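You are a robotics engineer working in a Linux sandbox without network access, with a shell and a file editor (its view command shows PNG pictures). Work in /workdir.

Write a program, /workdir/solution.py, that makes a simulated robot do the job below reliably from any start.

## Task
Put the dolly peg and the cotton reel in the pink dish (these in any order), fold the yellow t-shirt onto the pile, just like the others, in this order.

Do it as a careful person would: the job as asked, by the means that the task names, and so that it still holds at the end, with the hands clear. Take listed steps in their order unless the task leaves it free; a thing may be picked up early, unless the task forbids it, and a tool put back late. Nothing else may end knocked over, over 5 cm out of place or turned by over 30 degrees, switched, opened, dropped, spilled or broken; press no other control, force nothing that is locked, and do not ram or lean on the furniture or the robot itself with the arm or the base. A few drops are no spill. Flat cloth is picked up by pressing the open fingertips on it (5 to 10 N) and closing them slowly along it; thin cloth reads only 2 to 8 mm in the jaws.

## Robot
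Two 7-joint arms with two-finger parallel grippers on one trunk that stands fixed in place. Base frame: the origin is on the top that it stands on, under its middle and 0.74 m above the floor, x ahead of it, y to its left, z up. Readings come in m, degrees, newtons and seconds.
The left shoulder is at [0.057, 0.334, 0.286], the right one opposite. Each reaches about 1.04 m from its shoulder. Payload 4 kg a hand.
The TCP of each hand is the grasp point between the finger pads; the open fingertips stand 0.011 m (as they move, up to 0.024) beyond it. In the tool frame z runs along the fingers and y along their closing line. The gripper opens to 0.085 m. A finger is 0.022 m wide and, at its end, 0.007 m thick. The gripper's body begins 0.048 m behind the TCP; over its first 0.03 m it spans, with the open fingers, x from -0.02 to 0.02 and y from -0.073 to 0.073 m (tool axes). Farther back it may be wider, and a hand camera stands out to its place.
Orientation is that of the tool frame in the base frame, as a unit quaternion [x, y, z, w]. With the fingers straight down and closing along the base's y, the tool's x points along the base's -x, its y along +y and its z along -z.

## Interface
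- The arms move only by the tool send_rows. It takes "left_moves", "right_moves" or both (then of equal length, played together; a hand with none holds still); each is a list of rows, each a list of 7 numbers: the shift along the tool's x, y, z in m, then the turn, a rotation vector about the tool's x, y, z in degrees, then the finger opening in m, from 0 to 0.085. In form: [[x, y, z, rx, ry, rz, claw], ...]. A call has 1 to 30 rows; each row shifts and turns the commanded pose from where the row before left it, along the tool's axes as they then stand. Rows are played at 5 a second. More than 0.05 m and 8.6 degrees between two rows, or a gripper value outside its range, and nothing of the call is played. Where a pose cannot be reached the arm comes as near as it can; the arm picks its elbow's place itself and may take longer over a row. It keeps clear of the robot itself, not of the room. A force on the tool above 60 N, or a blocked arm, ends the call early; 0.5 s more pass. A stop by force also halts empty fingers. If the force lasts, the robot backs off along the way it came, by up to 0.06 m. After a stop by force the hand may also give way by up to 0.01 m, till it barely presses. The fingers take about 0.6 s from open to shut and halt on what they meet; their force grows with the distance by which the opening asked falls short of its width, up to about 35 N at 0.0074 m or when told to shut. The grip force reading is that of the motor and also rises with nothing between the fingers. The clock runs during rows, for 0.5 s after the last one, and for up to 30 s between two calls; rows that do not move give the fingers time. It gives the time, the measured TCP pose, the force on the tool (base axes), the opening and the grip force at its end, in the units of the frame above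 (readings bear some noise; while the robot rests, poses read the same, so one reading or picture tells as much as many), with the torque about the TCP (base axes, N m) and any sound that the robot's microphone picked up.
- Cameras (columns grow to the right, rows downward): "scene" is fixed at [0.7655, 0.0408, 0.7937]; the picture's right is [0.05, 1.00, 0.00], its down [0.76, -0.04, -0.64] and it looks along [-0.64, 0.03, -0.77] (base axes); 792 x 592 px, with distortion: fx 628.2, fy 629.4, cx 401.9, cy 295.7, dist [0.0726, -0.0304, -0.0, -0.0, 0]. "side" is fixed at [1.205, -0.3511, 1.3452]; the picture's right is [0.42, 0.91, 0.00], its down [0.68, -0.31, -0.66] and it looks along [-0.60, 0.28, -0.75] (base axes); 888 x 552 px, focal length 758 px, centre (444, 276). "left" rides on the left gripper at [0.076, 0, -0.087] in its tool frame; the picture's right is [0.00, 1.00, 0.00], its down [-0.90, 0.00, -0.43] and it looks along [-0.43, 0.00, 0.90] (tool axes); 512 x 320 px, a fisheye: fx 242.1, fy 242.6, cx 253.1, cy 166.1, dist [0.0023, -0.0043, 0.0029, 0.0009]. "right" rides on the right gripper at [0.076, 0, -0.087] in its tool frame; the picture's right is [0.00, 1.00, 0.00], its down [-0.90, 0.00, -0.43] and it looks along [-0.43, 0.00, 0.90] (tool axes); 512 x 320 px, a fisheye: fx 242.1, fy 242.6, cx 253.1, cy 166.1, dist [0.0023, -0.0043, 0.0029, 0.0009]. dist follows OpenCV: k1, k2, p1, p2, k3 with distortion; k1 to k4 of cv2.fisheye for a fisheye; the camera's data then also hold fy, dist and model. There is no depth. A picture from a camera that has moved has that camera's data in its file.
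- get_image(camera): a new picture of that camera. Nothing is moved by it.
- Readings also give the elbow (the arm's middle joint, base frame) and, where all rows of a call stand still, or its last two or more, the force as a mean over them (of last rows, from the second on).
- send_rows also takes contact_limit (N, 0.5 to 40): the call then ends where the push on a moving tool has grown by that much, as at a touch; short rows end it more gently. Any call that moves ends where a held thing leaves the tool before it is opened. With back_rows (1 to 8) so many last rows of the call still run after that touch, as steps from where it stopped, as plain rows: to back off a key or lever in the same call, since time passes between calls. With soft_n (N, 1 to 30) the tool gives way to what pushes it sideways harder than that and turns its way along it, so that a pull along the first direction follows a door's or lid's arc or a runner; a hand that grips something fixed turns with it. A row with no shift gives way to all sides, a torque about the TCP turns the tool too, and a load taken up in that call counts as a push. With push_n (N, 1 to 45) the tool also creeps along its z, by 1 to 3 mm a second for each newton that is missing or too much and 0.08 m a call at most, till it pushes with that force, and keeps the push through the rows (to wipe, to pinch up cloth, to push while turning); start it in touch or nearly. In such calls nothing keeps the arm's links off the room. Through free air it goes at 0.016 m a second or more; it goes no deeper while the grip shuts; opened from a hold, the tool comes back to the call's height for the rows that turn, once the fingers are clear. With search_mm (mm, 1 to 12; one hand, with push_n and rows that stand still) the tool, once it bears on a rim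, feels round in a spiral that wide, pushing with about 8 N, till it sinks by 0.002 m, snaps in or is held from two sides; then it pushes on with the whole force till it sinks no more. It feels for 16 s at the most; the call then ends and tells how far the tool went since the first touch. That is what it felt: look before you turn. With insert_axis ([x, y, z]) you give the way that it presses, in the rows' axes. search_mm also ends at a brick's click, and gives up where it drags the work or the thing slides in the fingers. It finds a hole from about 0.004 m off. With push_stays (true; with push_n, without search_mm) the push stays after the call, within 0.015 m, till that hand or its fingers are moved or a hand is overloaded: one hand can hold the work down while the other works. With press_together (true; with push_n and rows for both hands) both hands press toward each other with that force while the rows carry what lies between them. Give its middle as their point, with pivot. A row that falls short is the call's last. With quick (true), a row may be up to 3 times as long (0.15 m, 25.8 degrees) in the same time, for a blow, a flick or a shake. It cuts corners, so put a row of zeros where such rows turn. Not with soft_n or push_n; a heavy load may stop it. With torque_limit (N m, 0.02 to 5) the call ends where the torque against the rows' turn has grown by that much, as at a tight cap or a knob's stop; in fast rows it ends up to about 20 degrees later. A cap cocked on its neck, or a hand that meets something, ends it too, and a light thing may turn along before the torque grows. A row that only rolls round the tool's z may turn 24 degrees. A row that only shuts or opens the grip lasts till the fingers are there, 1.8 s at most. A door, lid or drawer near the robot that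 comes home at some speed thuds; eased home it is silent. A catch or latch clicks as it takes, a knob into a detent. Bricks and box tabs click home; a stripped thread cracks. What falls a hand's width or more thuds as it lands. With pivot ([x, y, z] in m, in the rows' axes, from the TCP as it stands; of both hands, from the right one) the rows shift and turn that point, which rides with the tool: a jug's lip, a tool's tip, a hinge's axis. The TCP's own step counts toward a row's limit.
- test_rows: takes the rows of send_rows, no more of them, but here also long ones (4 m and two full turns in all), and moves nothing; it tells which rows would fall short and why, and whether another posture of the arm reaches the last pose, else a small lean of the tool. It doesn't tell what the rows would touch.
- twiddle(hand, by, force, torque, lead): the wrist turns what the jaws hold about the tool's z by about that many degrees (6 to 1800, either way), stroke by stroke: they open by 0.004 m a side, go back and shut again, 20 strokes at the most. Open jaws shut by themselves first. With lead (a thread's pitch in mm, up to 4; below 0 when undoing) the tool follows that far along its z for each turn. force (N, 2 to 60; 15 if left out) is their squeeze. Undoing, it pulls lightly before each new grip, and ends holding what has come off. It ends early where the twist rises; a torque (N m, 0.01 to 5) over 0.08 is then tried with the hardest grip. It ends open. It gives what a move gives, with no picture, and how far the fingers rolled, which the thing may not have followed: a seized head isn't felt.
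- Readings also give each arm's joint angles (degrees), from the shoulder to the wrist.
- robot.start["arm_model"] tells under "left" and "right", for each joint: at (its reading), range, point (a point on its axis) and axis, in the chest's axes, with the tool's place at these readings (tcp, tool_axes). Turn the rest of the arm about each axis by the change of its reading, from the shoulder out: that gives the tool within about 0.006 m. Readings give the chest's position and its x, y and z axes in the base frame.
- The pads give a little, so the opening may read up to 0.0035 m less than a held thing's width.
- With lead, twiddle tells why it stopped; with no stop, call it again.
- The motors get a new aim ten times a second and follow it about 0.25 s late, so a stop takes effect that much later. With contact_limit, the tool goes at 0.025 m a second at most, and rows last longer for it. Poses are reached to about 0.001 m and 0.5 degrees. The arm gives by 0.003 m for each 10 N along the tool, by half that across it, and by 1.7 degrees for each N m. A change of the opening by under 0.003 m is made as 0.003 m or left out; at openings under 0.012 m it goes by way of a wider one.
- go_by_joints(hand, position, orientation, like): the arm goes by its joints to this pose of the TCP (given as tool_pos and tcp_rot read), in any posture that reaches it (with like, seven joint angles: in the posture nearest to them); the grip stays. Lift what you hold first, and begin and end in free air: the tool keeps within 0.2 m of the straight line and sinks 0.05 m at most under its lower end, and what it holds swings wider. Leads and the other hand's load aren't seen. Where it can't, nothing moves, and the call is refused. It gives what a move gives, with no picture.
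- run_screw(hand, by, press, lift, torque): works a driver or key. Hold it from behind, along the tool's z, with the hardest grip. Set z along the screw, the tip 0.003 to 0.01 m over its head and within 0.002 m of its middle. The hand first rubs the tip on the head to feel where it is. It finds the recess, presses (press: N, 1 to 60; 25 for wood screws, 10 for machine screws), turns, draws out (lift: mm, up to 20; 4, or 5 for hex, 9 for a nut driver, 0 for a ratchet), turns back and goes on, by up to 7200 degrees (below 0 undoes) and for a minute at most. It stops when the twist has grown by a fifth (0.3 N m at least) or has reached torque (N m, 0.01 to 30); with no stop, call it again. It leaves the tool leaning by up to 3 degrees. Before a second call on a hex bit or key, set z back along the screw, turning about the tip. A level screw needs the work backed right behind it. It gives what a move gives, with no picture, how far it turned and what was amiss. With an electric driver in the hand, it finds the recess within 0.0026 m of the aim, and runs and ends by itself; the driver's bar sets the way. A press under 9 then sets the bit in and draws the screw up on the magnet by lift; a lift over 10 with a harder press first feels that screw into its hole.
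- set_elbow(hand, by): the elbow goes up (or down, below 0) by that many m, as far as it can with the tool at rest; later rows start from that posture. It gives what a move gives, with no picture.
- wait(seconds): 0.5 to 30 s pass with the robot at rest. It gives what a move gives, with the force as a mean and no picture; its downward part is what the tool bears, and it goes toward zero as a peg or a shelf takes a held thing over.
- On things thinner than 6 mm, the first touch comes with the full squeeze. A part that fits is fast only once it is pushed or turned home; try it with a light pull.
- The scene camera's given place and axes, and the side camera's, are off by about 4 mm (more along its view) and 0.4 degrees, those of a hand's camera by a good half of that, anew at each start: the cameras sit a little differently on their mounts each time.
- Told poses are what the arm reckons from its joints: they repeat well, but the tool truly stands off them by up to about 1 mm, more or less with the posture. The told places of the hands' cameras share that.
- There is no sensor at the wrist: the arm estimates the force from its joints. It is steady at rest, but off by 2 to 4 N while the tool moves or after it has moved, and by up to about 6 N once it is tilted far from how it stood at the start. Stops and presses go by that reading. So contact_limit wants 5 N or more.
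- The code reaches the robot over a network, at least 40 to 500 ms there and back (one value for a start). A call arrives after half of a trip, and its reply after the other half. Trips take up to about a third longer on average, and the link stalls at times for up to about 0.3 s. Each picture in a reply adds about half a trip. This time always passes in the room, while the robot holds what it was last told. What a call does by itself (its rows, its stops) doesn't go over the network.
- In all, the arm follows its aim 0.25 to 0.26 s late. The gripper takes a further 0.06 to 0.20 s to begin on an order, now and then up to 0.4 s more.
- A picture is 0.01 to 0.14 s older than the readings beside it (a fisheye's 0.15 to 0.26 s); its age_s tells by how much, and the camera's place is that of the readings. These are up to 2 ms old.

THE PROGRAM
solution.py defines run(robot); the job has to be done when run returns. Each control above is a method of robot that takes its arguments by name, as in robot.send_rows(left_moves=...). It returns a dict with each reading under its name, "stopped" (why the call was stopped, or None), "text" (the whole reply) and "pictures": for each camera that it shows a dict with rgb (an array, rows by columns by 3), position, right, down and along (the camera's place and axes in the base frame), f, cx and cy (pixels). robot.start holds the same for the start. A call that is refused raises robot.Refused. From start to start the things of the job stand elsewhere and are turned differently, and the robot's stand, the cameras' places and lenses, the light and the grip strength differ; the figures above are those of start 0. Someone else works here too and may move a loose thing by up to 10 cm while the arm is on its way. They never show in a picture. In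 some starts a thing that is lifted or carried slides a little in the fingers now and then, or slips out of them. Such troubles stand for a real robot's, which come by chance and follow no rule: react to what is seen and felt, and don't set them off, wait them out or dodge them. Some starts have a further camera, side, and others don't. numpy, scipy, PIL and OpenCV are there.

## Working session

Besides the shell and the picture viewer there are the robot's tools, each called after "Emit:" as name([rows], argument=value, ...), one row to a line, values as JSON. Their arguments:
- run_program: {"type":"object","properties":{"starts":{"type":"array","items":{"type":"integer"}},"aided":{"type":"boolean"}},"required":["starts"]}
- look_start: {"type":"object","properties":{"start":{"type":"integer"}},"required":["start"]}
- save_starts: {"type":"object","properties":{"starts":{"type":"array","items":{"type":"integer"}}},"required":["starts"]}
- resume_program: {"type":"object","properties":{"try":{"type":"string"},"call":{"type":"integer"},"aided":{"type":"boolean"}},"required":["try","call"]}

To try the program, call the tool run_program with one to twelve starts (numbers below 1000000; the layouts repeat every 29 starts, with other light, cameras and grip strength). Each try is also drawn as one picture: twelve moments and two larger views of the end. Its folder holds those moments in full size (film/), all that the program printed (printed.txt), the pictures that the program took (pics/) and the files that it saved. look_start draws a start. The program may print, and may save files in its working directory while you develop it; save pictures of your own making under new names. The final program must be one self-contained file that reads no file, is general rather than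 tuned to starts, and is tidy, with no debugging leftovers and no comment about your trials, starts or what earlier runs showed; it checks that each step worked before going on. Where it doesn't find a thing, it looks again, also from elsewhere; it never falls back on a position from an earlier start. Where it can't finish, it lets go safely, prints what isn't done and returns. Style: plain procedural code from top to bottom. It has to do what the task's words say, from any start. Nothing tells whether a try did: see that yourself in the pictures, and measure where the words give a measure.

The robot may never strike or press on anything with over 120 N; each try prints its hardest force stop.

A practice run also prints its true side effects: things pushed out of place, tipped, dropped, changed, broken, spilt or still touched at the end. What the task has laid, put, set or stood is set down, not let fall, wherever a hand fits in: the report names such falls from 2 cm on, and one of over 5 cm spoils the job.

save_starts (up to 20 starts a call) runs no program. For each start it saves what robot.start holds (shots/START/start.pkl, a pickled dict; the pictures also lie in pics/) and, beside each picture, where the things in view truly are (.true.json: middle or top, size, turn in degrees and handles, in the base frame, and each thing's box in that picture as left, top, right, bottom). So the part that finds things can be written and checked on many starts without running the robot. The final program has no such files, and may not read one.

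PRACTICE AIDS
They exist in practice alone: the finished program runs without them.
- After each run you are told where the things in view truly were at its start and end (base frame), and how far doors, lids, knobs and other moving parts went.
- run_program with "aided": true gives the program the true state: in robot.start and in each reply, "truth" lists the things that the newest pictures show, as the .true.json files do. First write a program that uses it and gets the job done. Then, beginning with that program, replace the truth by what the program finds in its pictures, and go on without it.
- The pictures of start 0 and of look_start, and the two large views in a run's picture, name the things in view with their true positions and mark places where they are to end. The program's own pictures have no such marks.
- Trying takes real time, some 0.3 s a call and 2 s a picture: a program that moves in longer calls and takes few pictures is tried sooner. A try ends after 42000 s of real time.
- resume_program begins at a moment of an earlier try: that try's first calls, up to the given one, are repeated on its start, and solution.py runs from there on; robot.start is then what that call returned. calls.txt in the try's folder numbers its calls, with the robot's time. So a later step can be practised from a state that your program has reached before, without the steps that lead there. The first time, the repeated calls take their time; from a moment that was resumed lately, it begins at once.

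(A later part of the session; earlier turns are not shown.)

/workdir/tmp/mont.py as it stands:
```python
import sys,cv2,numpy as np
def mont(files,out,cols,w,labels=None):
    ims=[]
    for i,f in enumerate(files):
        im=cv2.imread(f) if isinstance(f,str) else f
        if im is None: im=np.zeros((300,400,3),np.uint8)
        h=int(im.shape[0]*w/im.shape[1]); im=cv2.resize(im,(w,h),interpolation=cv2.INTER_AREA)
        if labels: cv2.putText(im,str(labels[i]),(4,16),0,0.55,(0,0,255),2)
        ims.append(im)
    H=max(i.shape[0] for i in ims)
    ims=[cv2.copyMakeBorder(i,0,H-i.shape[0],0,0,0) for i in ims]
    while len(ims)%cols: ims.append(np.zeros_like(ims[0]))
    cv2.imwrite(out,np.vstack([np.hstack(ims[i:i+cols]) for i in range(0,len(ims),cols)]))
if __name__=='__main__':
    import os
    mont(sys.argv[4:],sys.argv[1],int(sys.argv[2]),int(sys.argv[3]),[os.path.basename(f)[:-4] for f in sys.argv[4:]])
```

Emit:
run_program(starts=[0,1,3,5,6,7,9,12,13,22,2,10], aided=true)

```text
start 0: the program ran to its end; ended at 259 s after 127 calls; force stops 0; side effects: child tee is still touched; picture: runs/011_start0/film.png
truly, at the start (base frame, m): dolly peg middle [0.262, 0.011, 0.008], turned -147.0 degrees; dolly dish top [0.196, -0.175, 0.004], turned 81.0 degrees; cotton reel middle [0.456, -0.14, 0.021], turned 151.0 degrees; yellow t-shirt middle [0.195, 0.216, 0.03], its own corners (two of the hem, then the upper outer ends) [[0.231, 0.226, 0.002], [0.255, 0.173, 0.002], [0.25, 0.214, 0.023], [0.167, 0.197, 0.001]], the middle of its top edge [0.203, 0.144, 0.003], 21% lying open; pink dish middle [0.196, -0.175, 0.018], turned 81.0 degrees; folded teal t-shirt middle [0.263, 0.537, 0.031], turned 88.0 degrees; folded red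 t-shirt middle [0.264, 0.548, 0.01], turned 85.0 degrees
truly, at the end (base frame, m): dolly peg middle [0.227, -0.393, 0.012], turned 168.0 degrees; dolly dish top [0.224, -0.376, 0.004], turned 79.0 degrees; cotton reel middle [0.202, -0.351, 0.025], turned -161.0 degrees; yellow t-shirt middle [0.315, -0.026, 0.015], its own corners (two of the hem, then the upper outer ends) [[0.302, 0.16, 0.017], [0.276, 0.194, 0.008], [0.238, -0.149, 0.014], [0.358, -0.133, 0.014]], the middle of its top edge [0.329, -0.196, 0.002], 30% lying open; pink dish middle [0.224, -0.376, 0.018], turned 79.0 degrees
reel True peg True room True [ 0.23 -0.38] failed fold_in_half

start 1: the program ran to its end; ended at 199 s after 99 calls; force stops 0; side effects: child tee is still touched; picture: runs/011_start1/film.png
truly, at the start (base frame, m): dolly peg middle [0.364, 0.21, 0.008], turned 56.0 degrees; dolly dish top [0.239, -0.111, 0.004], turned -123.0 degrees; cotton reel middle [0.396, -0.108, 0.021], turned -3.0 degrees; yellow t-shirt middle [0.241, 0.323, 0.03], its own corners (two of the hem, then the upper outer ends) [[0.277, 0.321, 0.002], [0.284, 0.263, 0.002], [0.292, 0.304, 0.023], [0.208, 0.313, 0.001]], the middle of its top edge [0.226, 0.252, 0.003], 21% lying open; pink dish middle [0.239, -0.111, 0.018], turned -123.0 degrees
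truly, at the end (base frame, m): dolly peg middle [0.334, -0.336, 0.012], turned -3.0 degrees; cotton reel middle [0.302, -0.299, 0.025], turned 52.0 degrees; yellow t-shirt middle [0.292, 0.0, 0.009], its own corners (two of the hem, then the upper outer ends) [[0.259, 0.176, 0.006], [0.263, 0.23, 0.001], [0.486, -0.049, 0.003], [0.353, -0.136, 0.015]], the middle of its top edge [0.285, -0.173, 0.002], 53% lying open; pink dish middle [0.326, -0.325, 0.018], turned -94.0 degrees; folded teal t-shirt middle [0.152, 0.599, 0.031], turned 76.0 degrees; folded red t-shirt middle [0.156, 0.609, 0.01], turned 73.0 degrees
reel True peg True room True [ 0.33 -0.32] failed fold_far_side

start 3: the program ran to its end; ended at 256 s after 109 calls; force stops 0; side effects: child tee is still touched; picture: runs/011_start3/film.png
truly, at the start (base frame, m): dolly peg middle [0.228, -0.098, 0.008], turned -114.0 degrees; dolly dish top [0.008, -0.162, 0.004], turned 85.0 degrees; cotton reel middle [0.383, 0.076, 0.021], turned 2.0 degrees; yellow t-shirt middle [0.123, 0.164, 0.03], its own corners (two of the hem, then the upper outer ends) [[0.158, 0.177, 0.002], [0.187, 0.126, 0.002], [0.178, 0.167, 0.023], [0.097, 0.142, 0.001]], the middle of its top edge [0.138, 0.093, 0.003], 21% lying open
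truly, at the end (base frame, m): dolly peg middle [0.105, -0.204, 0.012], turned -33.0 degrees; dolly dish top [0.098, -0.224, 0.004], turned 56.0 degrees; cotton reel middle [0.114, -0.247, 0.025], turned 27.0 degrees; yellow t-shirt middle [0.274, 0.013, 0.013], its own corners (two of the hem, then the upper outer ends) [[0.251, 0.226, 0.01], [0.355, 0.157, 0.013], [0.225, -0.137, 0.036], [0.338, -0.097, 0.013]], the middle of its top edge [0.283, -0.148, 0.002], 32% lying open; pink dish middle [0.098, -0.224, 0.018], turned 56.0 degrees
reel True peg True room True [ 0.1  -0.22] failed fold_in_half

start 5: the program ran to its end; ended at 241 s after 120 calls; force stops 0; side effects: child tee is still touched; dolly peg was let fall 3 cm into its place; picture: runs/011_start5/film.png
truly, at the start (base frame, m): dolly peg middle [0.273, -0.037, 0.008], turned -178.0 degrees; dolly dish top [0.184, -0.187, 0.004], turned 55.0 degrees; cotton reel middle [0.198, 0.028, 0.021], turned 69.0 degrees; yellow t-shirt middle [0.16, 0.196, 0.03], its own corners (two of the hem, then the upper outer ends) [[0.195, 0.206, 0.002], [0.221, 0.153, 0.002], [0.215, 0.194, 0.023], [0.132, 0.176, 0.001]], the middle of its top edge [0.169, 0.124, 0.003], 21% lying open; folded teal t-shirt middle [0.294, 0.516, 0.031], turned 76.0 degrees; folded red t-shirt middle [0.298, 0.526, 0.01], turned 74.0 degrees; pink dish middle [0.184, -0.187, 0.018], turned 55.0 degrees
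truly, at the end (base frame, m): dolly peg middle [0.303, -0.37, 0.012], turned 163.0 degrees; dolly dish top [0.301, -0.37, 0.004], turned 84.0 degrees; cotton reel middle [0.272, -0.39, 0.025], turned 90.0 degrees; yellow t-shirt middle [0.333, 0.134, 0.022], its own corners (two of the hem, then the upper outer ends) [[0.279, 0.25, 0.009], [0.366, 0.172, 0.007], [0.262, 0.221, 0.012], [0.365, 0.192, 0.015]], the middle of its top edge [0.422, 0.113, 0.002], 21% lying open; folded teal t-shirt middle [0.294, 0.516, 0.031], turned 76.0 degrees; folded red t-shirt middle [0.298, 0.526, 0.01], turned 74.0 degrees
reel True peg True room True [ 0.3  -0.37] failed put_on_pile

start 6: the program ran to its end; ended at 263 s after 106 calls; force stops 0; side effects: child tee is still touched; picture: runs/011_start6/film.png
truly, at the start (base frame, m): dolly peg middle [0.35, -0.181, 0.008], turned -3.0 degrees; dolly dish top [0.173, -0.025, 0.004], turned 75.0 degrees; cotton reel middle [0.337, -0.053, 0.021], turned -52.0 degrees; yellow t-shirt middle [0.229, 0.139, 0.03], its own corners (two of the hem, then the upper outer ends) [[0.262, 0.155, 0.002], [0.296, 0.107, 0.002], [0.284, 0.147, 0.023], [0.205, 0.115, 0.001]], the middle of its top edge [0.25, 0.07, 0.003], 21% lying open; pink dish middle [0.173, -0.025, 0.018], turned 75.0 degrees; folded teal t-shirt middle [0.258, 0.537, 0.031], turned 96.0 degrees
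truly, at the end (base frame, m): dolly peg middle [0.368, -0.363, 0.012], turned 9.0 degrees; dolly dish top [0.354, -0.346, 0.004], turned 102.0 degrees; cotton reel middle [0.327, -0.329, 0.025], turned 19.0 degrees; yellow t-shirt middle [0.307, 0.024, 0.013], its own corners (two of the hem, then the upper outer ends) [[0.252, 0.244, 0.002], [0.329, 0.132, 0.034], [0.291, -0.135, 0.024], [0.382, -0.089, 0.015]], the middle of its top edge [0.322, -0.131, 0.002], 33% lying open; folded teal t-shirt middle [0.258, 0.537, 0.031], turned 96.0 degrees; folded red t-shirt middle [0.255, 0.542, 0.01], turned 94.0 degrees; pink dish middle [0.354, -0.346, 0.018], turned 102.0 degrees
reel True peg True room True [ 0.35 -0.35] failed fold_in_half

start 7: the program ran to its end; ended at 237 s after 106 calls; force stops 0; side effects: child tee is still touched; picture: runs/011_start7/film.png
truly, at the start (base frame, m): dolly peg middle [0.385, -0.119, 0.008], turned 137.0 degrees; dolly dish top [0.232, -0.152, 0.004], turned -23.0 degrees; cotton reel middle [0.438, -0.032, 0.021], turned 32.0 degrees; yellow t-shirt middle [0.272, 0.126, 0.03], its own corners (two of the hem, then the upper outer ends) [[0.306, 0.114, 0.002], [0.297, 0.056, 0.002], [0.316, 0.093, 0.023], [0.237, 0.125, 0.001]], the middle of its top edge [0.238, 0.062, 0.003], 21% lying open; pink dish middle [0.232, -0.152, 0.018], turned -23.0 degrees; folded teal t-shirt middle [0.316, 0.405, 0.031], turned 83.0 degrees; folded red t-shirt middle [0.318, 0.419, 0.01], turned 80.0 degrees
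truly, at the end (base frame, m): dolly peg middle [0.333, -0.43, 0.012], turned -85.0 degrees; dolly dish top [0.348, -0.418, 0.004], turned 5.0 degrees; cotton reel middle [0.372, -0.39, 0.025], turned 66.0 degrees; yellow t-shirt middle [0.312, 0.045, 0.012], its own corners (two of the hem, then the upper outer ends) [[0.29, 0.255, 0.003], [0.284, 0.201, 0.045], [0.238, -0.014, 0.005], [0.354, -0.091, 0.014]], the middle of its top edge [0.329, -0.13, 0.002], 33% lying open; pink dish middle [0.348, -0.418, 0.018], turned 5.0 degrees
reel True peg True room True [ 0.35 -0.42] failed fold_in_half

start 9: the program ran to its end; ended at 206 s after 87 calls; force stops 0; side effects: child tee is still touched; picture: runs/011_start9/film.png
truly, at the start (base frame, m): dolly peg middle [0.377, -0.073, 0.008], turned 111.0 degrees; dolly dish top [0.249, -0.108, 0.004], turned -176.0 degrees; cotton reel middle [0.417, 0.034, 0.021], turned -26.0 degrees; yellow t-shirt middle [0.222, 0.185, 0.03], its own corners (two of the hem, then the upper outer ends) [[0.256, 0.171, 0.002], [0.243, 0.114, 0.002], [0.264, 0.15, 0.023], [0.188, 0.187, 0.001]], the middle of its top edge [0.185, 0.123, 0.003], 21% lying open; pink dish middle [0.249, -0.108, 0.018], turned -176.0 degrees; folded teal t-shirt middle [0.268, 0.395, 0.031], turned 106.0 degrees; folded red t-shirt middle [0.265, 0.398, 0.01], turned 104.0 degrees
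truly, at the end (base frame, m): dolly peg middle [0.307, -0.43, 0.012], turned 92.0 degrees; dolly dish top [0.325, -0.417, 0.004], turned -177.0 degrees; cotton reel middle [0.347, -0.392, 0.025], turned -26.0 degrees; yellow t-shirt middle [0.466, -0.123, 0.353], its own corners (two of the hem, then the upper outer ends) [[0.484, -0.202, 0.52], [0.485, -0.205, 0.291], [0.496, -0.161, 0.134], [0.425, -0.053, 0.328]], the middle of its top edge [0.452, -0.111, 0.224], 11% lying open
reel True peg True room True [ 0.32 -0.42] failed lay_flat

start 12: the program ran to its end; ended at 296 s after 145 calls; force stops 0; side effects: child tee is still touched; picture: runs/011_start12/film.png
truly, at the start (base frame, m): dolly peg middle [0.257, -0.032, 0.008], turned 54.0 degrees; dolly dish top [0.06, -0.143, 0.004], turned 75.0 degrees; cotton reel middle [0.403, 0.057, 0.021], turned 106.0 degrees; yellow t-shirt middle [0.261, 0.247, 0.03], its own corners (two of the hem, then the upper outer ends) [[0.297, 0.257, 0.002], [0.321, 0.204, 0.002], [0.316, 0.245, 0.023], [0.233, 0.228, 0.001]], the middle of its top edge [0.269, 0.176, 0.003], 21% lying open; folded teal t-shirt middle [0.259, 0.602, 0.031], turned 91.0 degrees; folded red t-shirt middle [0.259, 0.61, 0.01], turned 89.0 degrees
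truly, at the end (base frame, m): dolly peg middle [0.348, -0.389, 0.012], turned 174.0 degrees; dolly dish top [0.351, -0.373, 0.004], turned 82.0 degrees; cotton reel middle [0.329, -0.344, 0.025], turned 153.0 degrees; yellow t-shirt middle [0.368, 0.56, 0.092], its own corners (two of the hem, then the upper outer ends) [[0.348, 0.455, 0.004], [0.345, 0.442, 0.005], [0.289, 0.669, 0.079], [0.36, 0.503, 0.059]], the middle of its top edge [0.327, 0.6, 0.222], 18% lying open; folded teal t-shirt middle [0.259, 0.602, 0.031], turned 91.0 degrees; folded red t-shirt middle [0.259, 0.61, 0.01], turned 89.0 degrees
reel True peg True room True [ 0.35 -0.37] failed put_on_pile

start 13: the program ran to its end; ended at 181 s after 106 calls; force stops 0; side effects: none; picture: runs/011_start13/film.png
truly, at the start (base frame, m): dolly peg middle [0.356, -0.163, 0.008], turned -58.0 degrees; dolly dish top [0.225, -0.389, 0.004], turned 121.0 degrees; cotton reel middle [0.376, -0.356, 0.021], turned 53.0 degrees; yellow t-shirt middle [0.234, 0.029, 0.03], its own corners (two of the hem, then the upper outer ends) [[0.271, 0.026, 0.002], [0.276, -0.032, 0.002], [0.285, 0.009, 0.023], [0.201, 0.02, 0.001]], the middle of its top edge [0.218, -0.042, 0.003], 21% lying open; pink dish middle [0.225, -0.389, 0.018], turned 121.0 degrees
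truly, at the end (base frame, m): dolly peg middle [0.213, -0.523, 0.012], turned 26.0 degrees; dolly dish top [0.224, -0.54, 0.004], turned 120.0 degrees; cotton reel middle [0.268, -0.546, 0.025], turned 21.0 degrees; yellow t-shirt middle [0.273, -0.166, 0.012], its own corners (two of the hem, then the upper outer ends) [[0.298, -0.297, 0.004], [0.238, -0.303, 0.006], [0.467, -0.178, 0.007], [0.247, -0.026, 0.022]], the middle of its top edge [0.301, -0.062, 0.002], 45% lying open; folded teal t-shirt middle [0.303, 0.272, 0.031], turned 75.0 degrees; folded red t-shirt middle [0.307, 0.281, 0.01], turned 73.0 degrees; pink dish middle [0.224, -0.54, 0.018], turned 120.0 degrees
reel True peg True room True [ 0.23 -0.54] failed fold_near_side

start 22: the program ran to its end; ended at 263 s after 123 calls; force stops 0; side effects: none; picture: runs/011_start22/film.png
truly, at the start (base frame, m): dolly peg middle [0.2, -0.17, 0.008], turned 52.0 degrees; dolly dish top [0.366, 0.003, 0.004], turned -108.0 degrees; cotton reel middle [0.384, -0.172, 0.021], turned -170.0 degrees; yellow t-shirt middle [0.264, 0.256, 0.03], its own corners (two of the hem, then the upper outer ends) [[0.301, 0.257, 0.002], [0.312, 0.2, 0.002], [0.317, 0.241, 0.023], [0.232, 0.244, 0.001]], the middle of its top edge [0.255, 0.184, 0.003], 21% lying open; pink dish middle [0.366, 0.003, 0.018], turned -108.0 degrees
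truly, at the end (base frame, m): dolly peg middle [0.387, -0.373, 0.012], turned 11.0 degrees; dolly dish top [0.378, -0.353, 0.004], turned -78.0 degrees; cotton reel middle [0.352, -0.34, 0.025], turned -100.0 degrees; yellow t-shirt middle [0.349, 0.621, 0.069], its own corners (two of the hem, then the upper outer ends) [[0.328, 0.676, 0.044], [0.257, 0.676, 0.043], [0.329, 0.628, 0.047], [0.322, 0.633, 0.06]], the middle of its top edge [0.235, 0.595, 0.069], 22% lying open; folded teal t-shirt middle [0.317, 0.609, 0.031], turned 79.0 degrees; folded red t-shirt middle [0.321, 0.621, 0.01], turned 76.0 degrees; pink dish middle [0.378, -0.353, 0.018], turned -78.0 degrees
reel True peg True room True [ 0.38 -0.36]

start 2: the program ran to its end; ended at 168 s after 83 calls; force stops 0; side effects: child tee is still touched; picture: runs/011_start2/film.png
truly, at the start (base frame, m): dolly peg middle [0.332, -0.478, 0.008], turned -92.0 degrees; dolly dish top [0.116, -0.61, 0.004], turned 77.0 degrees; cotton reel middle [0.255, -0.532, 0.021], turned 122.0 degrees; yellow t-shirt middle [0.233, -0.248, 0.03], its own corners (two of the hem, then the upper outer ends) [[0.267, -0.262, 0.002], [0.254, -0.319, 0.002], [0.275, -0.283, 0.023], [0.199, -0.245, 0.001]], the middle of its top edge [0.195, -0.309, 0.003], 21% lying open; folded teal t-shirt middle [0.288, -0.005, 0.031], turned 121.0 degrees; folded red t-shirt middle [0.286, 0.006, 0.01], turned 118.0 degrees; pink dish middle [0.116, -0.61, 0.018], turned 77.0 degrees
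truly, at the end (base frame, m): dolly peg middle [0.13, -0.836, 0.012], turned -14.0 degrees; dolly dish top [0.123, -0.816, 0.004], turned 76.0 degrees; cotton reel middle [0.103, -0.794, 0.025], turned 48.0 degrees; yellow t-shirt middle [0.271, -0.257, 0.132], its own corners (two of the hem, then the upper outer ends) [[0.308, -0.203, 0.002], [0.262, -0.244, 0.024], [0.265, -0.28, 0.003], [0.318, -0.224, 0.25]], the middle of its top edge [0.286, -0.223, 0.189], 10% lying open; folded teal t-shirt middle [0.288, -0.005, 0.031], turned 121.0 degrees; folded red t-shirt middle [0.286, 0.006, 0.01], turned 118.0 degrees
reel True peg True room True [ 0.12 -0.82] failed lay_flat

start 10: the program ran to its end; ended at 243 s after 107 calls; force stops 0; side effects: child tee is still touched; picture: runs/011_start10/film.png
truly, at the start (base frame, m): dolly peg middle [0.215, 0.386, 0.008], turned 4.0 degrees; dolly dish top [0.203, 0.555, 0.004], turned -119.0 degrees; cotton reel middle [0.02, 0.546, 0.021], turned -80.0 degrees; yellow t-shirt middle [0.207, 0.194, 0.03], its own corners (two of the hem, then the upper outer ends) [[0.171, 0.204, 0.002], [0.178, 0.262, 0.002], [0.161, 0.224, 0.023], [0.241, 0.196, 0.001]], the middle of its top edge [0.237, 0.26, 0.003], 21% lying open; folded teal t-shirt middle [0.224, -0.053, 0.031], turned -92.0 degrees; folded red t-shirt middle [0.223, -0.064, 0.01], turned -95.0 degrees; pink dish middle [0.203, 0.555, 0.018], turned -119.0 degrees
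truly, at the end (base frame, m): dolly peg middle [0.2, 0.693, 0.012], turned -30.0 degrees; dolly dish top [0.202, 0.729, 0.004], turned -120.0 degrees; cotton reel middle [0.174, 0.74, 0.025], turned -77.0 degrees; yellow t-shirt middle [0.383, 0.285, 0.013], its own corners (two of the hem, then the upper outer ends) [[0.4, 0.068, 0.005], [0.381, 0.067, 0.022], [0.314, 0.393, 0.012], [0.419, 0.417, 0.031]], the middle of its top edge [0.372, 0.453, 0.002], 33% lying open; folded teal t-shirt middle [0.224, -0.053, 0.031], turned -92.0 degrees; folded red t-shirt middle [0.223, -0.064, 0.01], turned -95.0 degrees
reel True peg True room True [0.2  0.73] failed fold_in_half
```

```bash
cd /workdir/tmp; cat > grid.py <<'E'
import sys,glob,cv2,numpy as np
# grid.py batch out width starts tags
b,out,w=sys.argv[1],sys.argv[2],int(sys.argv[3]);starts=sys.argv[4].split(',');tags=sys.argv[5].split(',')
rows=[]
for s in starts:
    row=[]
    for t in tags:
        t,_,k=t.partition(':')
        f=sorted(glob.glob(f'/workdir/runs/{b}_start{s}/v*_{t}.png'));im=np.full((w,w,3),60,'u1')
        if f and int(k or 0)<len(f):
            a=cv2.imread(f[int(k or 0)])
            if 'top' in t: m=int(a.shape[0]*.1);lab=a[-30:,:250].copy();a=a[m:-m,m:-m].copy();a[-30:,:250]=lab
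            sc=w/max(a.shape[:2]);a=cv2.resize(a,None,fx=sc,fy=sc,interpolation=cv2.INTER_AREA)[:w,:w];im[:a.shape[0],:a.shape[1]]=a
        cv2.putText(im,s,(3,14),0,.5,(255,0,255),2);row.append(im)
    rows.append(np.hstack(row))
cv2.imwrite(out,np.vstack(rows))
E
ls ../runs/011_start22; python grid.py 011 g1.png 270 0,1,3,5,6,7 trail_top,diag_top,laid_top,one_top,strip_top,packet_top; python grid.py 011 g2.png 270 9,12,13,22,2,10 trail_top,diag_top,laid_top,one_top,strip_top,packet_top; for n in 0 1 3 5 6 7 9 12 13 22 2 10; do echo == $n $(grep -o "real=[0-9]*" ../runs/011_start$n/log.txt | tail -1);  grep -E "STOP|REFUSED|out of reach" ../runs/011_start$n/log.txt | cut -c1-170; done
```

```text
calls.txt
film
film.png
log.txt
pics
printed.txt
solution.py
state_004.json
state_005.json
state_007.json
state_008.json
state_011.json
state_013.json
state_016.json
state_018.json
state_020.json
state_022.json
state_027.json
state_033.json
state_035.json
state_038.json
state_040.json
state_042.json
state_047.json
state_053.json
state_056.json
state_065.json
state_068.json
state_074.json
state_075.json
state_082.json
state_083.json
state_087.json
state_089.json
state_090.json
state_091.json
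state_096.json
state_097.json
state_104.json
state_105.json
state_112.json
state_113.json
state_117.json
state_122.json
state_123.json
v01_trail_cam.png
v01_trail_top.png
v02_diag_cam.png
v02_diag_top.png
v03_hang_cam.png
v04_laid_cam.png
v04_laid_top.png
v05_one_cam.png
v05_one_top.png
v06_strip_cam.png
v06_strip_top.png
v07_packet_cam.png
v07_packet_top.png
v08_over_cam.png
v09_end_cam.png
v09_end_top.png
== 0 real=4505
== 1 real=4166
== 3 real=4975
      STOP stopped in row 1 (right hand): the force on the tool changed by as much as was asked; the commanded pose now lies on the row's line, as far along as the tool g
== 5 real=5033
      STOP stopped in row 1 (right hand): the force on the tool changed by as much as was asked; the commanded pose now lies on the row's line, as far along as the tool g
== 6 real=5400
== 7 real=4839
== 9 real=4002
      STOP stopped in row 16 (left hand): the held thing left the tool; the commanded pose is now the measured one
== 12 real=5445
      STOP stopped in row 1 (right hand): the force on the tool changed by as much as was asked; the commanded pose now lies on the row's line, as far along as the tool g
      # right hand out of reach, approached as far as the arm can: row 5 (row 5: the arm would meet the other arm; short by 0.007 m and 4.0 degrees)
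      STOP stopped in row 1 (right hand): the force on the tool changed by as much as was asked; the commanded pose now lies on the row's line, as far along as the tool g
== 13 real=3937
      STOP stopped in row 1 (right hand): the force on the tool changed by as much as was asked; the commanded pose now lies on the row's line, as far along as the tool g
      STOP stopped in row 7 (left hand): the arm was blocked; the commanded pose is now the measured one
      # left hand out of reach, approached as far as the arm can: row 1 (row 1: the arm can't take that pose from this posture; short by 0.0 m and 3.0 degrees)
== 22 real=5670
== 2 real=3560
      STOP stopped in row 10 (right hand): the held thing left the tool; the commanded pose is now the measured one
== 10 real=4837
```

View /workdir/tmp/g1.png

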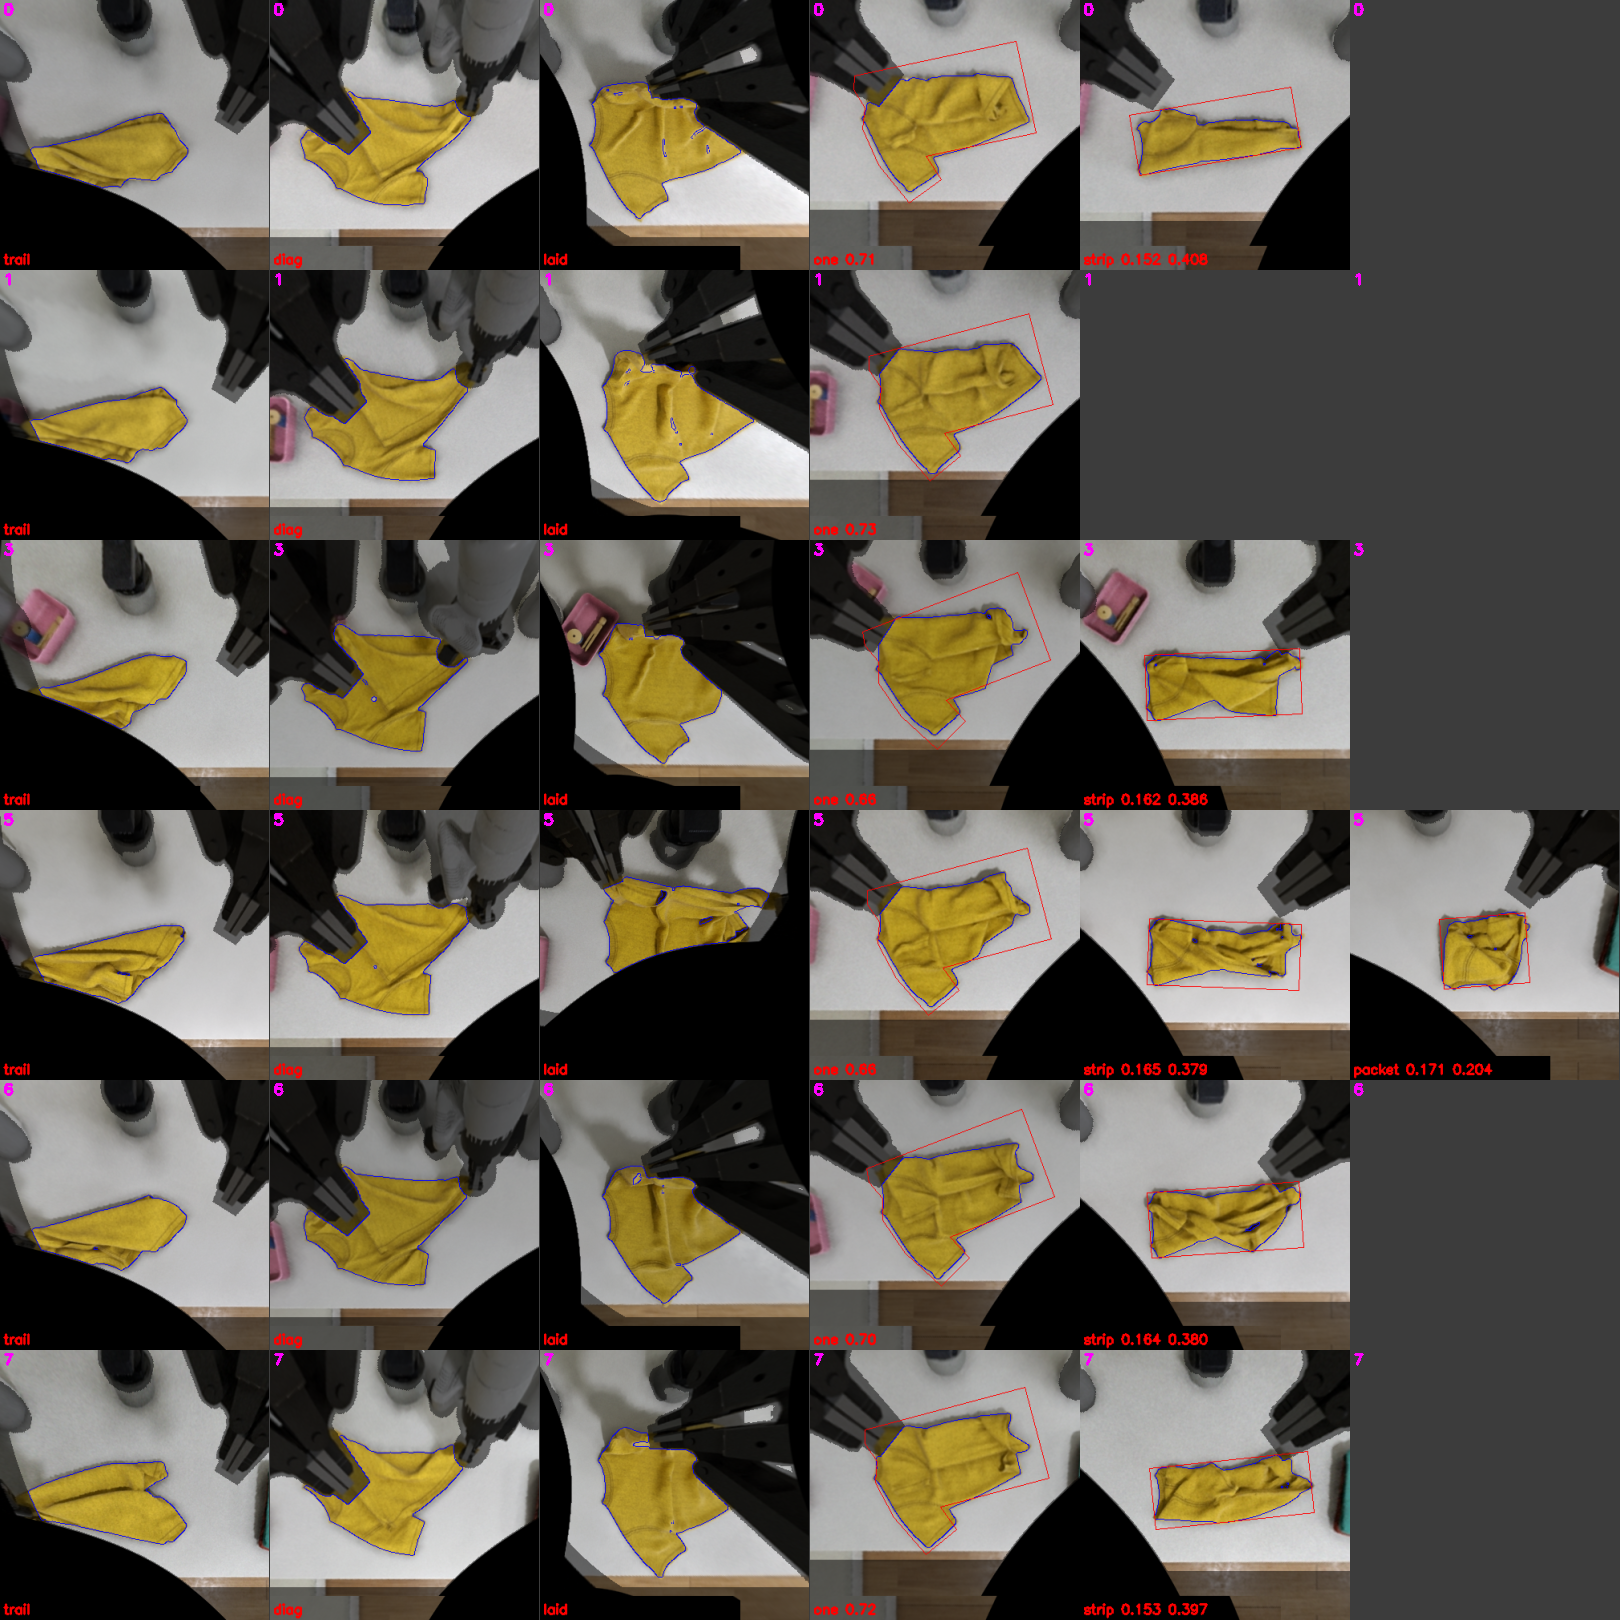

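View /workdir/tmp/g2.png

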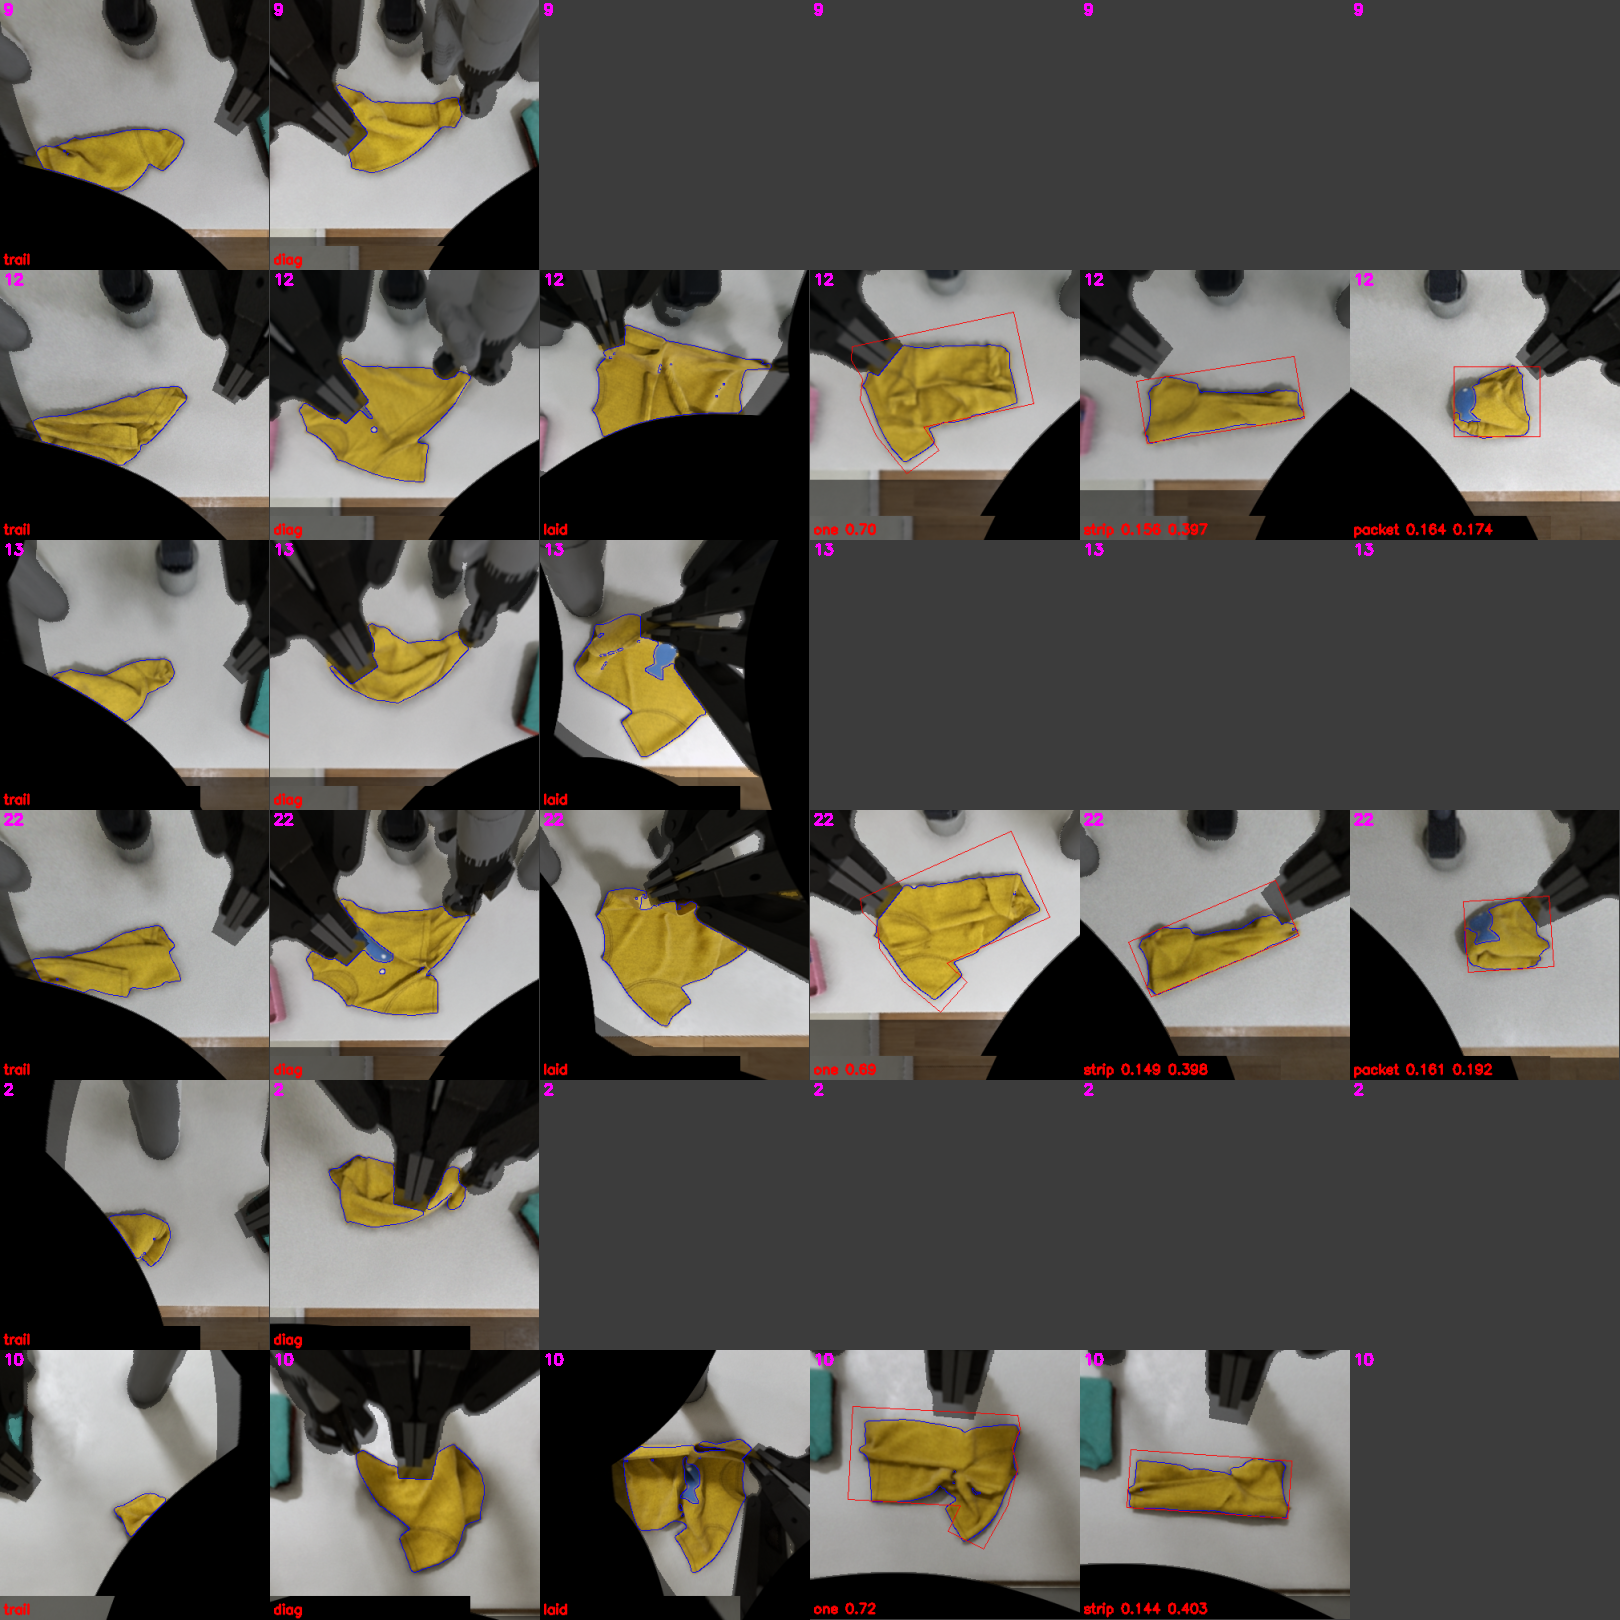

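```bash
cd /workdir/tmp; python - <<'E'
import cv2,numpy as np,glob
from mont import mont
ims=[]
for s in (0,12,22):
    for t in ('v03_hang','v04_laid','v05_one'):
        a=cv2.imread(f'../runs/011_start{s}/{t}_cam.png');hsv=cv2.cvtColor(a,cv2.COLOR_BGR2HSV);m=(hsv[...,0]>19)&(hsv[...,0]<34)&(hsv[...,1]>150)
        m=cv2.erode(m.astype('u1'),np.ones((5,5)));ys,xs=np.nonzero(m);cy,cx=(ys.min()+ys.max())//2,(xs.min()+xs.max())//2;r=max(np.ptp(ys),np.ptp(xs))//2+40
        a=cv2.copyMakeBorder(a,r,r,r,r,0)[cy:cy+2*r,cx:cx+2*r];ims.append(cv2.resize(a,(480,480),interpolation=cv2.INTER_CUBIC))
mont(ims,'m.png',3,480)
E
for s in 0 12 22; do grep SHOW ../runs/011_start$s/log.txt | sed "s/'//g" | cut -c1-260; done
```

```text
SHOW trail {centre: [0.308, -0.067, 0.017], own_corners: [[0.292, 0.136, 0.018], [0.38, -0.023, 0.024], [0.325, -0.214, 0.038], [0.249, 0.097, 0.005]], neck: [0.39, -0.088, 0.002], lies_open: 0.34, top_z: 0.069}
SHOW diag {centre: [0.264, -0.057, 0.01], own_corners: [[0.19, 0.173, 0.042], [0.365, -0.054, 0.022], [0.179, -0.154, 0.021], [0.418, 0.038, 0.001]], neck: [0.345, -0.206, 0.002], lies_open: 0.54, top_z: 0.051}
SHOW hang {centre: [0.587, -0.013, 0.105], own_corners: [[0.594, 0.21, 0.224], [0.517, 0.191, 0.013], [0.581, -0.073, -0.145], [0.59, -0.128, 0.299]], neck: [0.602, -0.182, 0.069], lies_open: 0.15, top_z: 0.314}
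SHOW laid {centre: [0.232, -0.018, 0.029], own_corners: [[0.169, 0.209, 0.056], [0.289, 0.218, 0.008], [0.461, -0.1, 0.008], [0.161, -0.128, 0.148]], neck: [0.228, -0.198, 0.002], lies_open: 0.63, top_z: 0.163}
SHOW one 0.71 {centre: [0.273, -0.025, 0.009], own_corners: [[0.263, 0.154, 0.006], [0.29, 0.215, 0.008], [0.462, -0.1, 0.008], [0.341, -0.129, 0.016]], neck: [0.23, -0.199, 0.002], lies_open: 0.54, top_z: 0.036}
SHOW strip 0.152 0.408 {centre: [0.317, -0.026, 0.015], own_corners: [[0.311, 0.163, 0.019], [0.29, 0.2, 0.007], [0.237, -0.151, 0.015], [0.359, -0.135, 0.014]], neck: [0.329, -0.197, 0.002], lies_open: 0.3, top_z: 0.044}
SHOW failed {centre: [0.315, -0.026, 0.015], own_corners: [[0.302, 0.16, 0.017], [0.276, 0.194, 0.008], [0.238, -0.149, 0.014], [0.358, -0.133, 0.014]], neck: [0.329, -0.196, 0.002], lies_open: 0.3, top_z: 0.046}
SHOW trail {centre: [0.311, -0.07, 0.019], own_corners: [[0.218, 0.122, 0.005], [0.359, 0.01, 0.025], [0.331, -0.218, 0.041], [0.276, 0.087, 0.001]], neck: [0.379, -0.1, 0.002], lies_open: 0.31, top_z: 0.069}
SHOW diag {centre: [0.262, -0.057, 0.008], own_corners: [[0.18, 0.178, 0.038], [0.348, -0.033, 0.019], [0.176, -0.165, 0.02], [0.446, 0.036, 0.001]], neck: [0.354, -0.207, 0.002], lies_open: 0.59, top_z: 0.048}
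SHOW hang {centre: [0.585, -0.006, 0.096], own_corners: [[0.598, 0.208, 0.211], [0.63, 0.162, 0.008], [0.601, -0.039, -0.141], [0.605, -0.127, 0.293]], neck: [0.568, -0.152, 0.057], lies_open: 0.17, top_z: 0.306}
SHOW laid {centre: [0.242, -0.021, 0.028], own_corners: [[0.171, 0.207, 0.046], [0.323, 0.184, 0.002], [0.46, -0.111, 0.008], [0.177, -0.131, 0.144]], neck: [0.219, -0.193, 0.002], lies_open: 0.61, top_z: 0.157}
SHOW one 0.70 {centre: [0.278, -0.03, 0.009], own_corners: [[0.26, 0.164, 0.006], [0.317, 0.183, 0.004], [0.465, -0.111, 0.008], [0.345, -0.135, 0.007]], neck: [0.227, -0.2, 0.002], lies_open: 0.54, top_z: 0.039}
SHOW strip 0.156 0.397 {centre: [0.318, -0.018, 0.014], own_corners: [[0.331, 0.194, 0.019], [0.289, 0.192, 0.019], [0.237, -0.149, 0.023], [0.344, -0.143, 0.02]], neck: [0.32, -0.187, 0.002], lies_open: 0.3, top_z: 0.044}
SHOW packet 0.164 0.174 {centre: [0.283, 0.104, 0.023], own_corners: [[0.345, 0.188, 0.007], [0.294, 0.193, 0.003], [0.178, 0.179, 0.005], [0.277, 0.147, 0.029]], neck: [0.254, 0.185, 0.027], lies_open: 0.19, top_z: 0.065}
SHOW failed {centre: [0.368, 0.56, 0.092], own_corners: [[0.348, 0.455, 0.004], [0.345, 0.442, 0.005], [0.287, 0.668, 0.08], [0.36, 0.503, 0.059]], neck: [0.327, 0.6, 0.222], lies_open: 0.18, top_z: 0.247}
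SHOW trail {centre: [0.319, -0.073, 0.02], own_corners: [[0.347, 0.111, 0.002], [0.339, -0.002, 0.041], [0.341, -0.219, 0.038], [0.262, 0.089, 0.001]], neck: [0.355, -0.118, 0.002], lies_open: 0.3, top_z: 0.074}
SHOW diag {centre: [0.26, -0.042, 0.011], own_corners: [[0.198, 0.165, 0.035], [0.203, 0.06, 0.031], [0.194, -0.146, 0.023], [0.414, 0.064, 0.001]], neck: [0.363, -0.182, 0.002], lies_open: 0.54, top_z: 0.051}
SHOW hang {centre: [0.582, 0.007, 0.11], own_corners: [[0.605, 0.207, 0.216], [0.592, 0.183, 0.034], [0.585, -0.027, -0.143], [0.592, -0.132, 0.303]], neck: [0.61, -0.155, 0.06], lies_open: 0.14, top_z: 0.313}
SHOW laid {centre: [0.22, 0.007, 0.031], own_corners: [[0.176, 0.209, 0.049], [0.23, 0.233, 0.01], [0.454, -0.039, 0.007], [0.162, -0.131, 0.151]], neck: [0.236, -0.172, 0.002], lies_open: 0.59, top_z: 0.161}
SHOW one 0.69 {centre: [0.261, 0.007, 0.009], own_corners: [[0.224, 0.206, 0.018], [0.231, 0.233, 0.01], [0.456, -0.038, 0.007], [0.329, -0.113, 0.014]], neck: [0.244, -0.176, 0.002], lies_open: 0.52, top_z: 0.043}
SHOW strip 0.149 0.398 {centre: [0.301, 0.0, 0.015], own_corners: [[0.234, 0.189, 0.016], [0.238, 0.207, 0.02], [0.273, -0.136, 0.028], [0.382, -0.108, 0.02]], neck: [0.337, -0.162, 0.002], lies_open: 0.27, top_z: 0.055}
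SHOW packet 0.161 0.192 {centre: [0.223, 0.135, 0.024], own_corners: [[0.243, 0.202, 0.007], [0.261, 0.23, 0.01], [0.173, 0.165, 0.001], [0.236, 0.194, 0.029]], neck: [0.189, 0.226, 0.01], lies_open: 0.2, top_z: 0.074}
SHOW over {centre: [0.411, 0.604, 0.165], own_corners: [[0.359, 0.622, 0.169], [0.398, 0.646, 0.236], [0.343, 0.625, 0.142], [0.396, 0.605, 0.215]], neck: [0.371, 0.554, 0.25], lies_open: 0.12, top_z: 0.267}
SHOW end {centre: [0.349, 0.621, 0.069], own_corners: [[0.328, 0.676, 0.044], [0.257, 0.676, 0.043], [0.329, 0.628, 0.047], [0.322, 0.633, 0.06]], neck: [0.235, 0.595, 0.069], lies_open: 0.22, top_z: 0.129}
```

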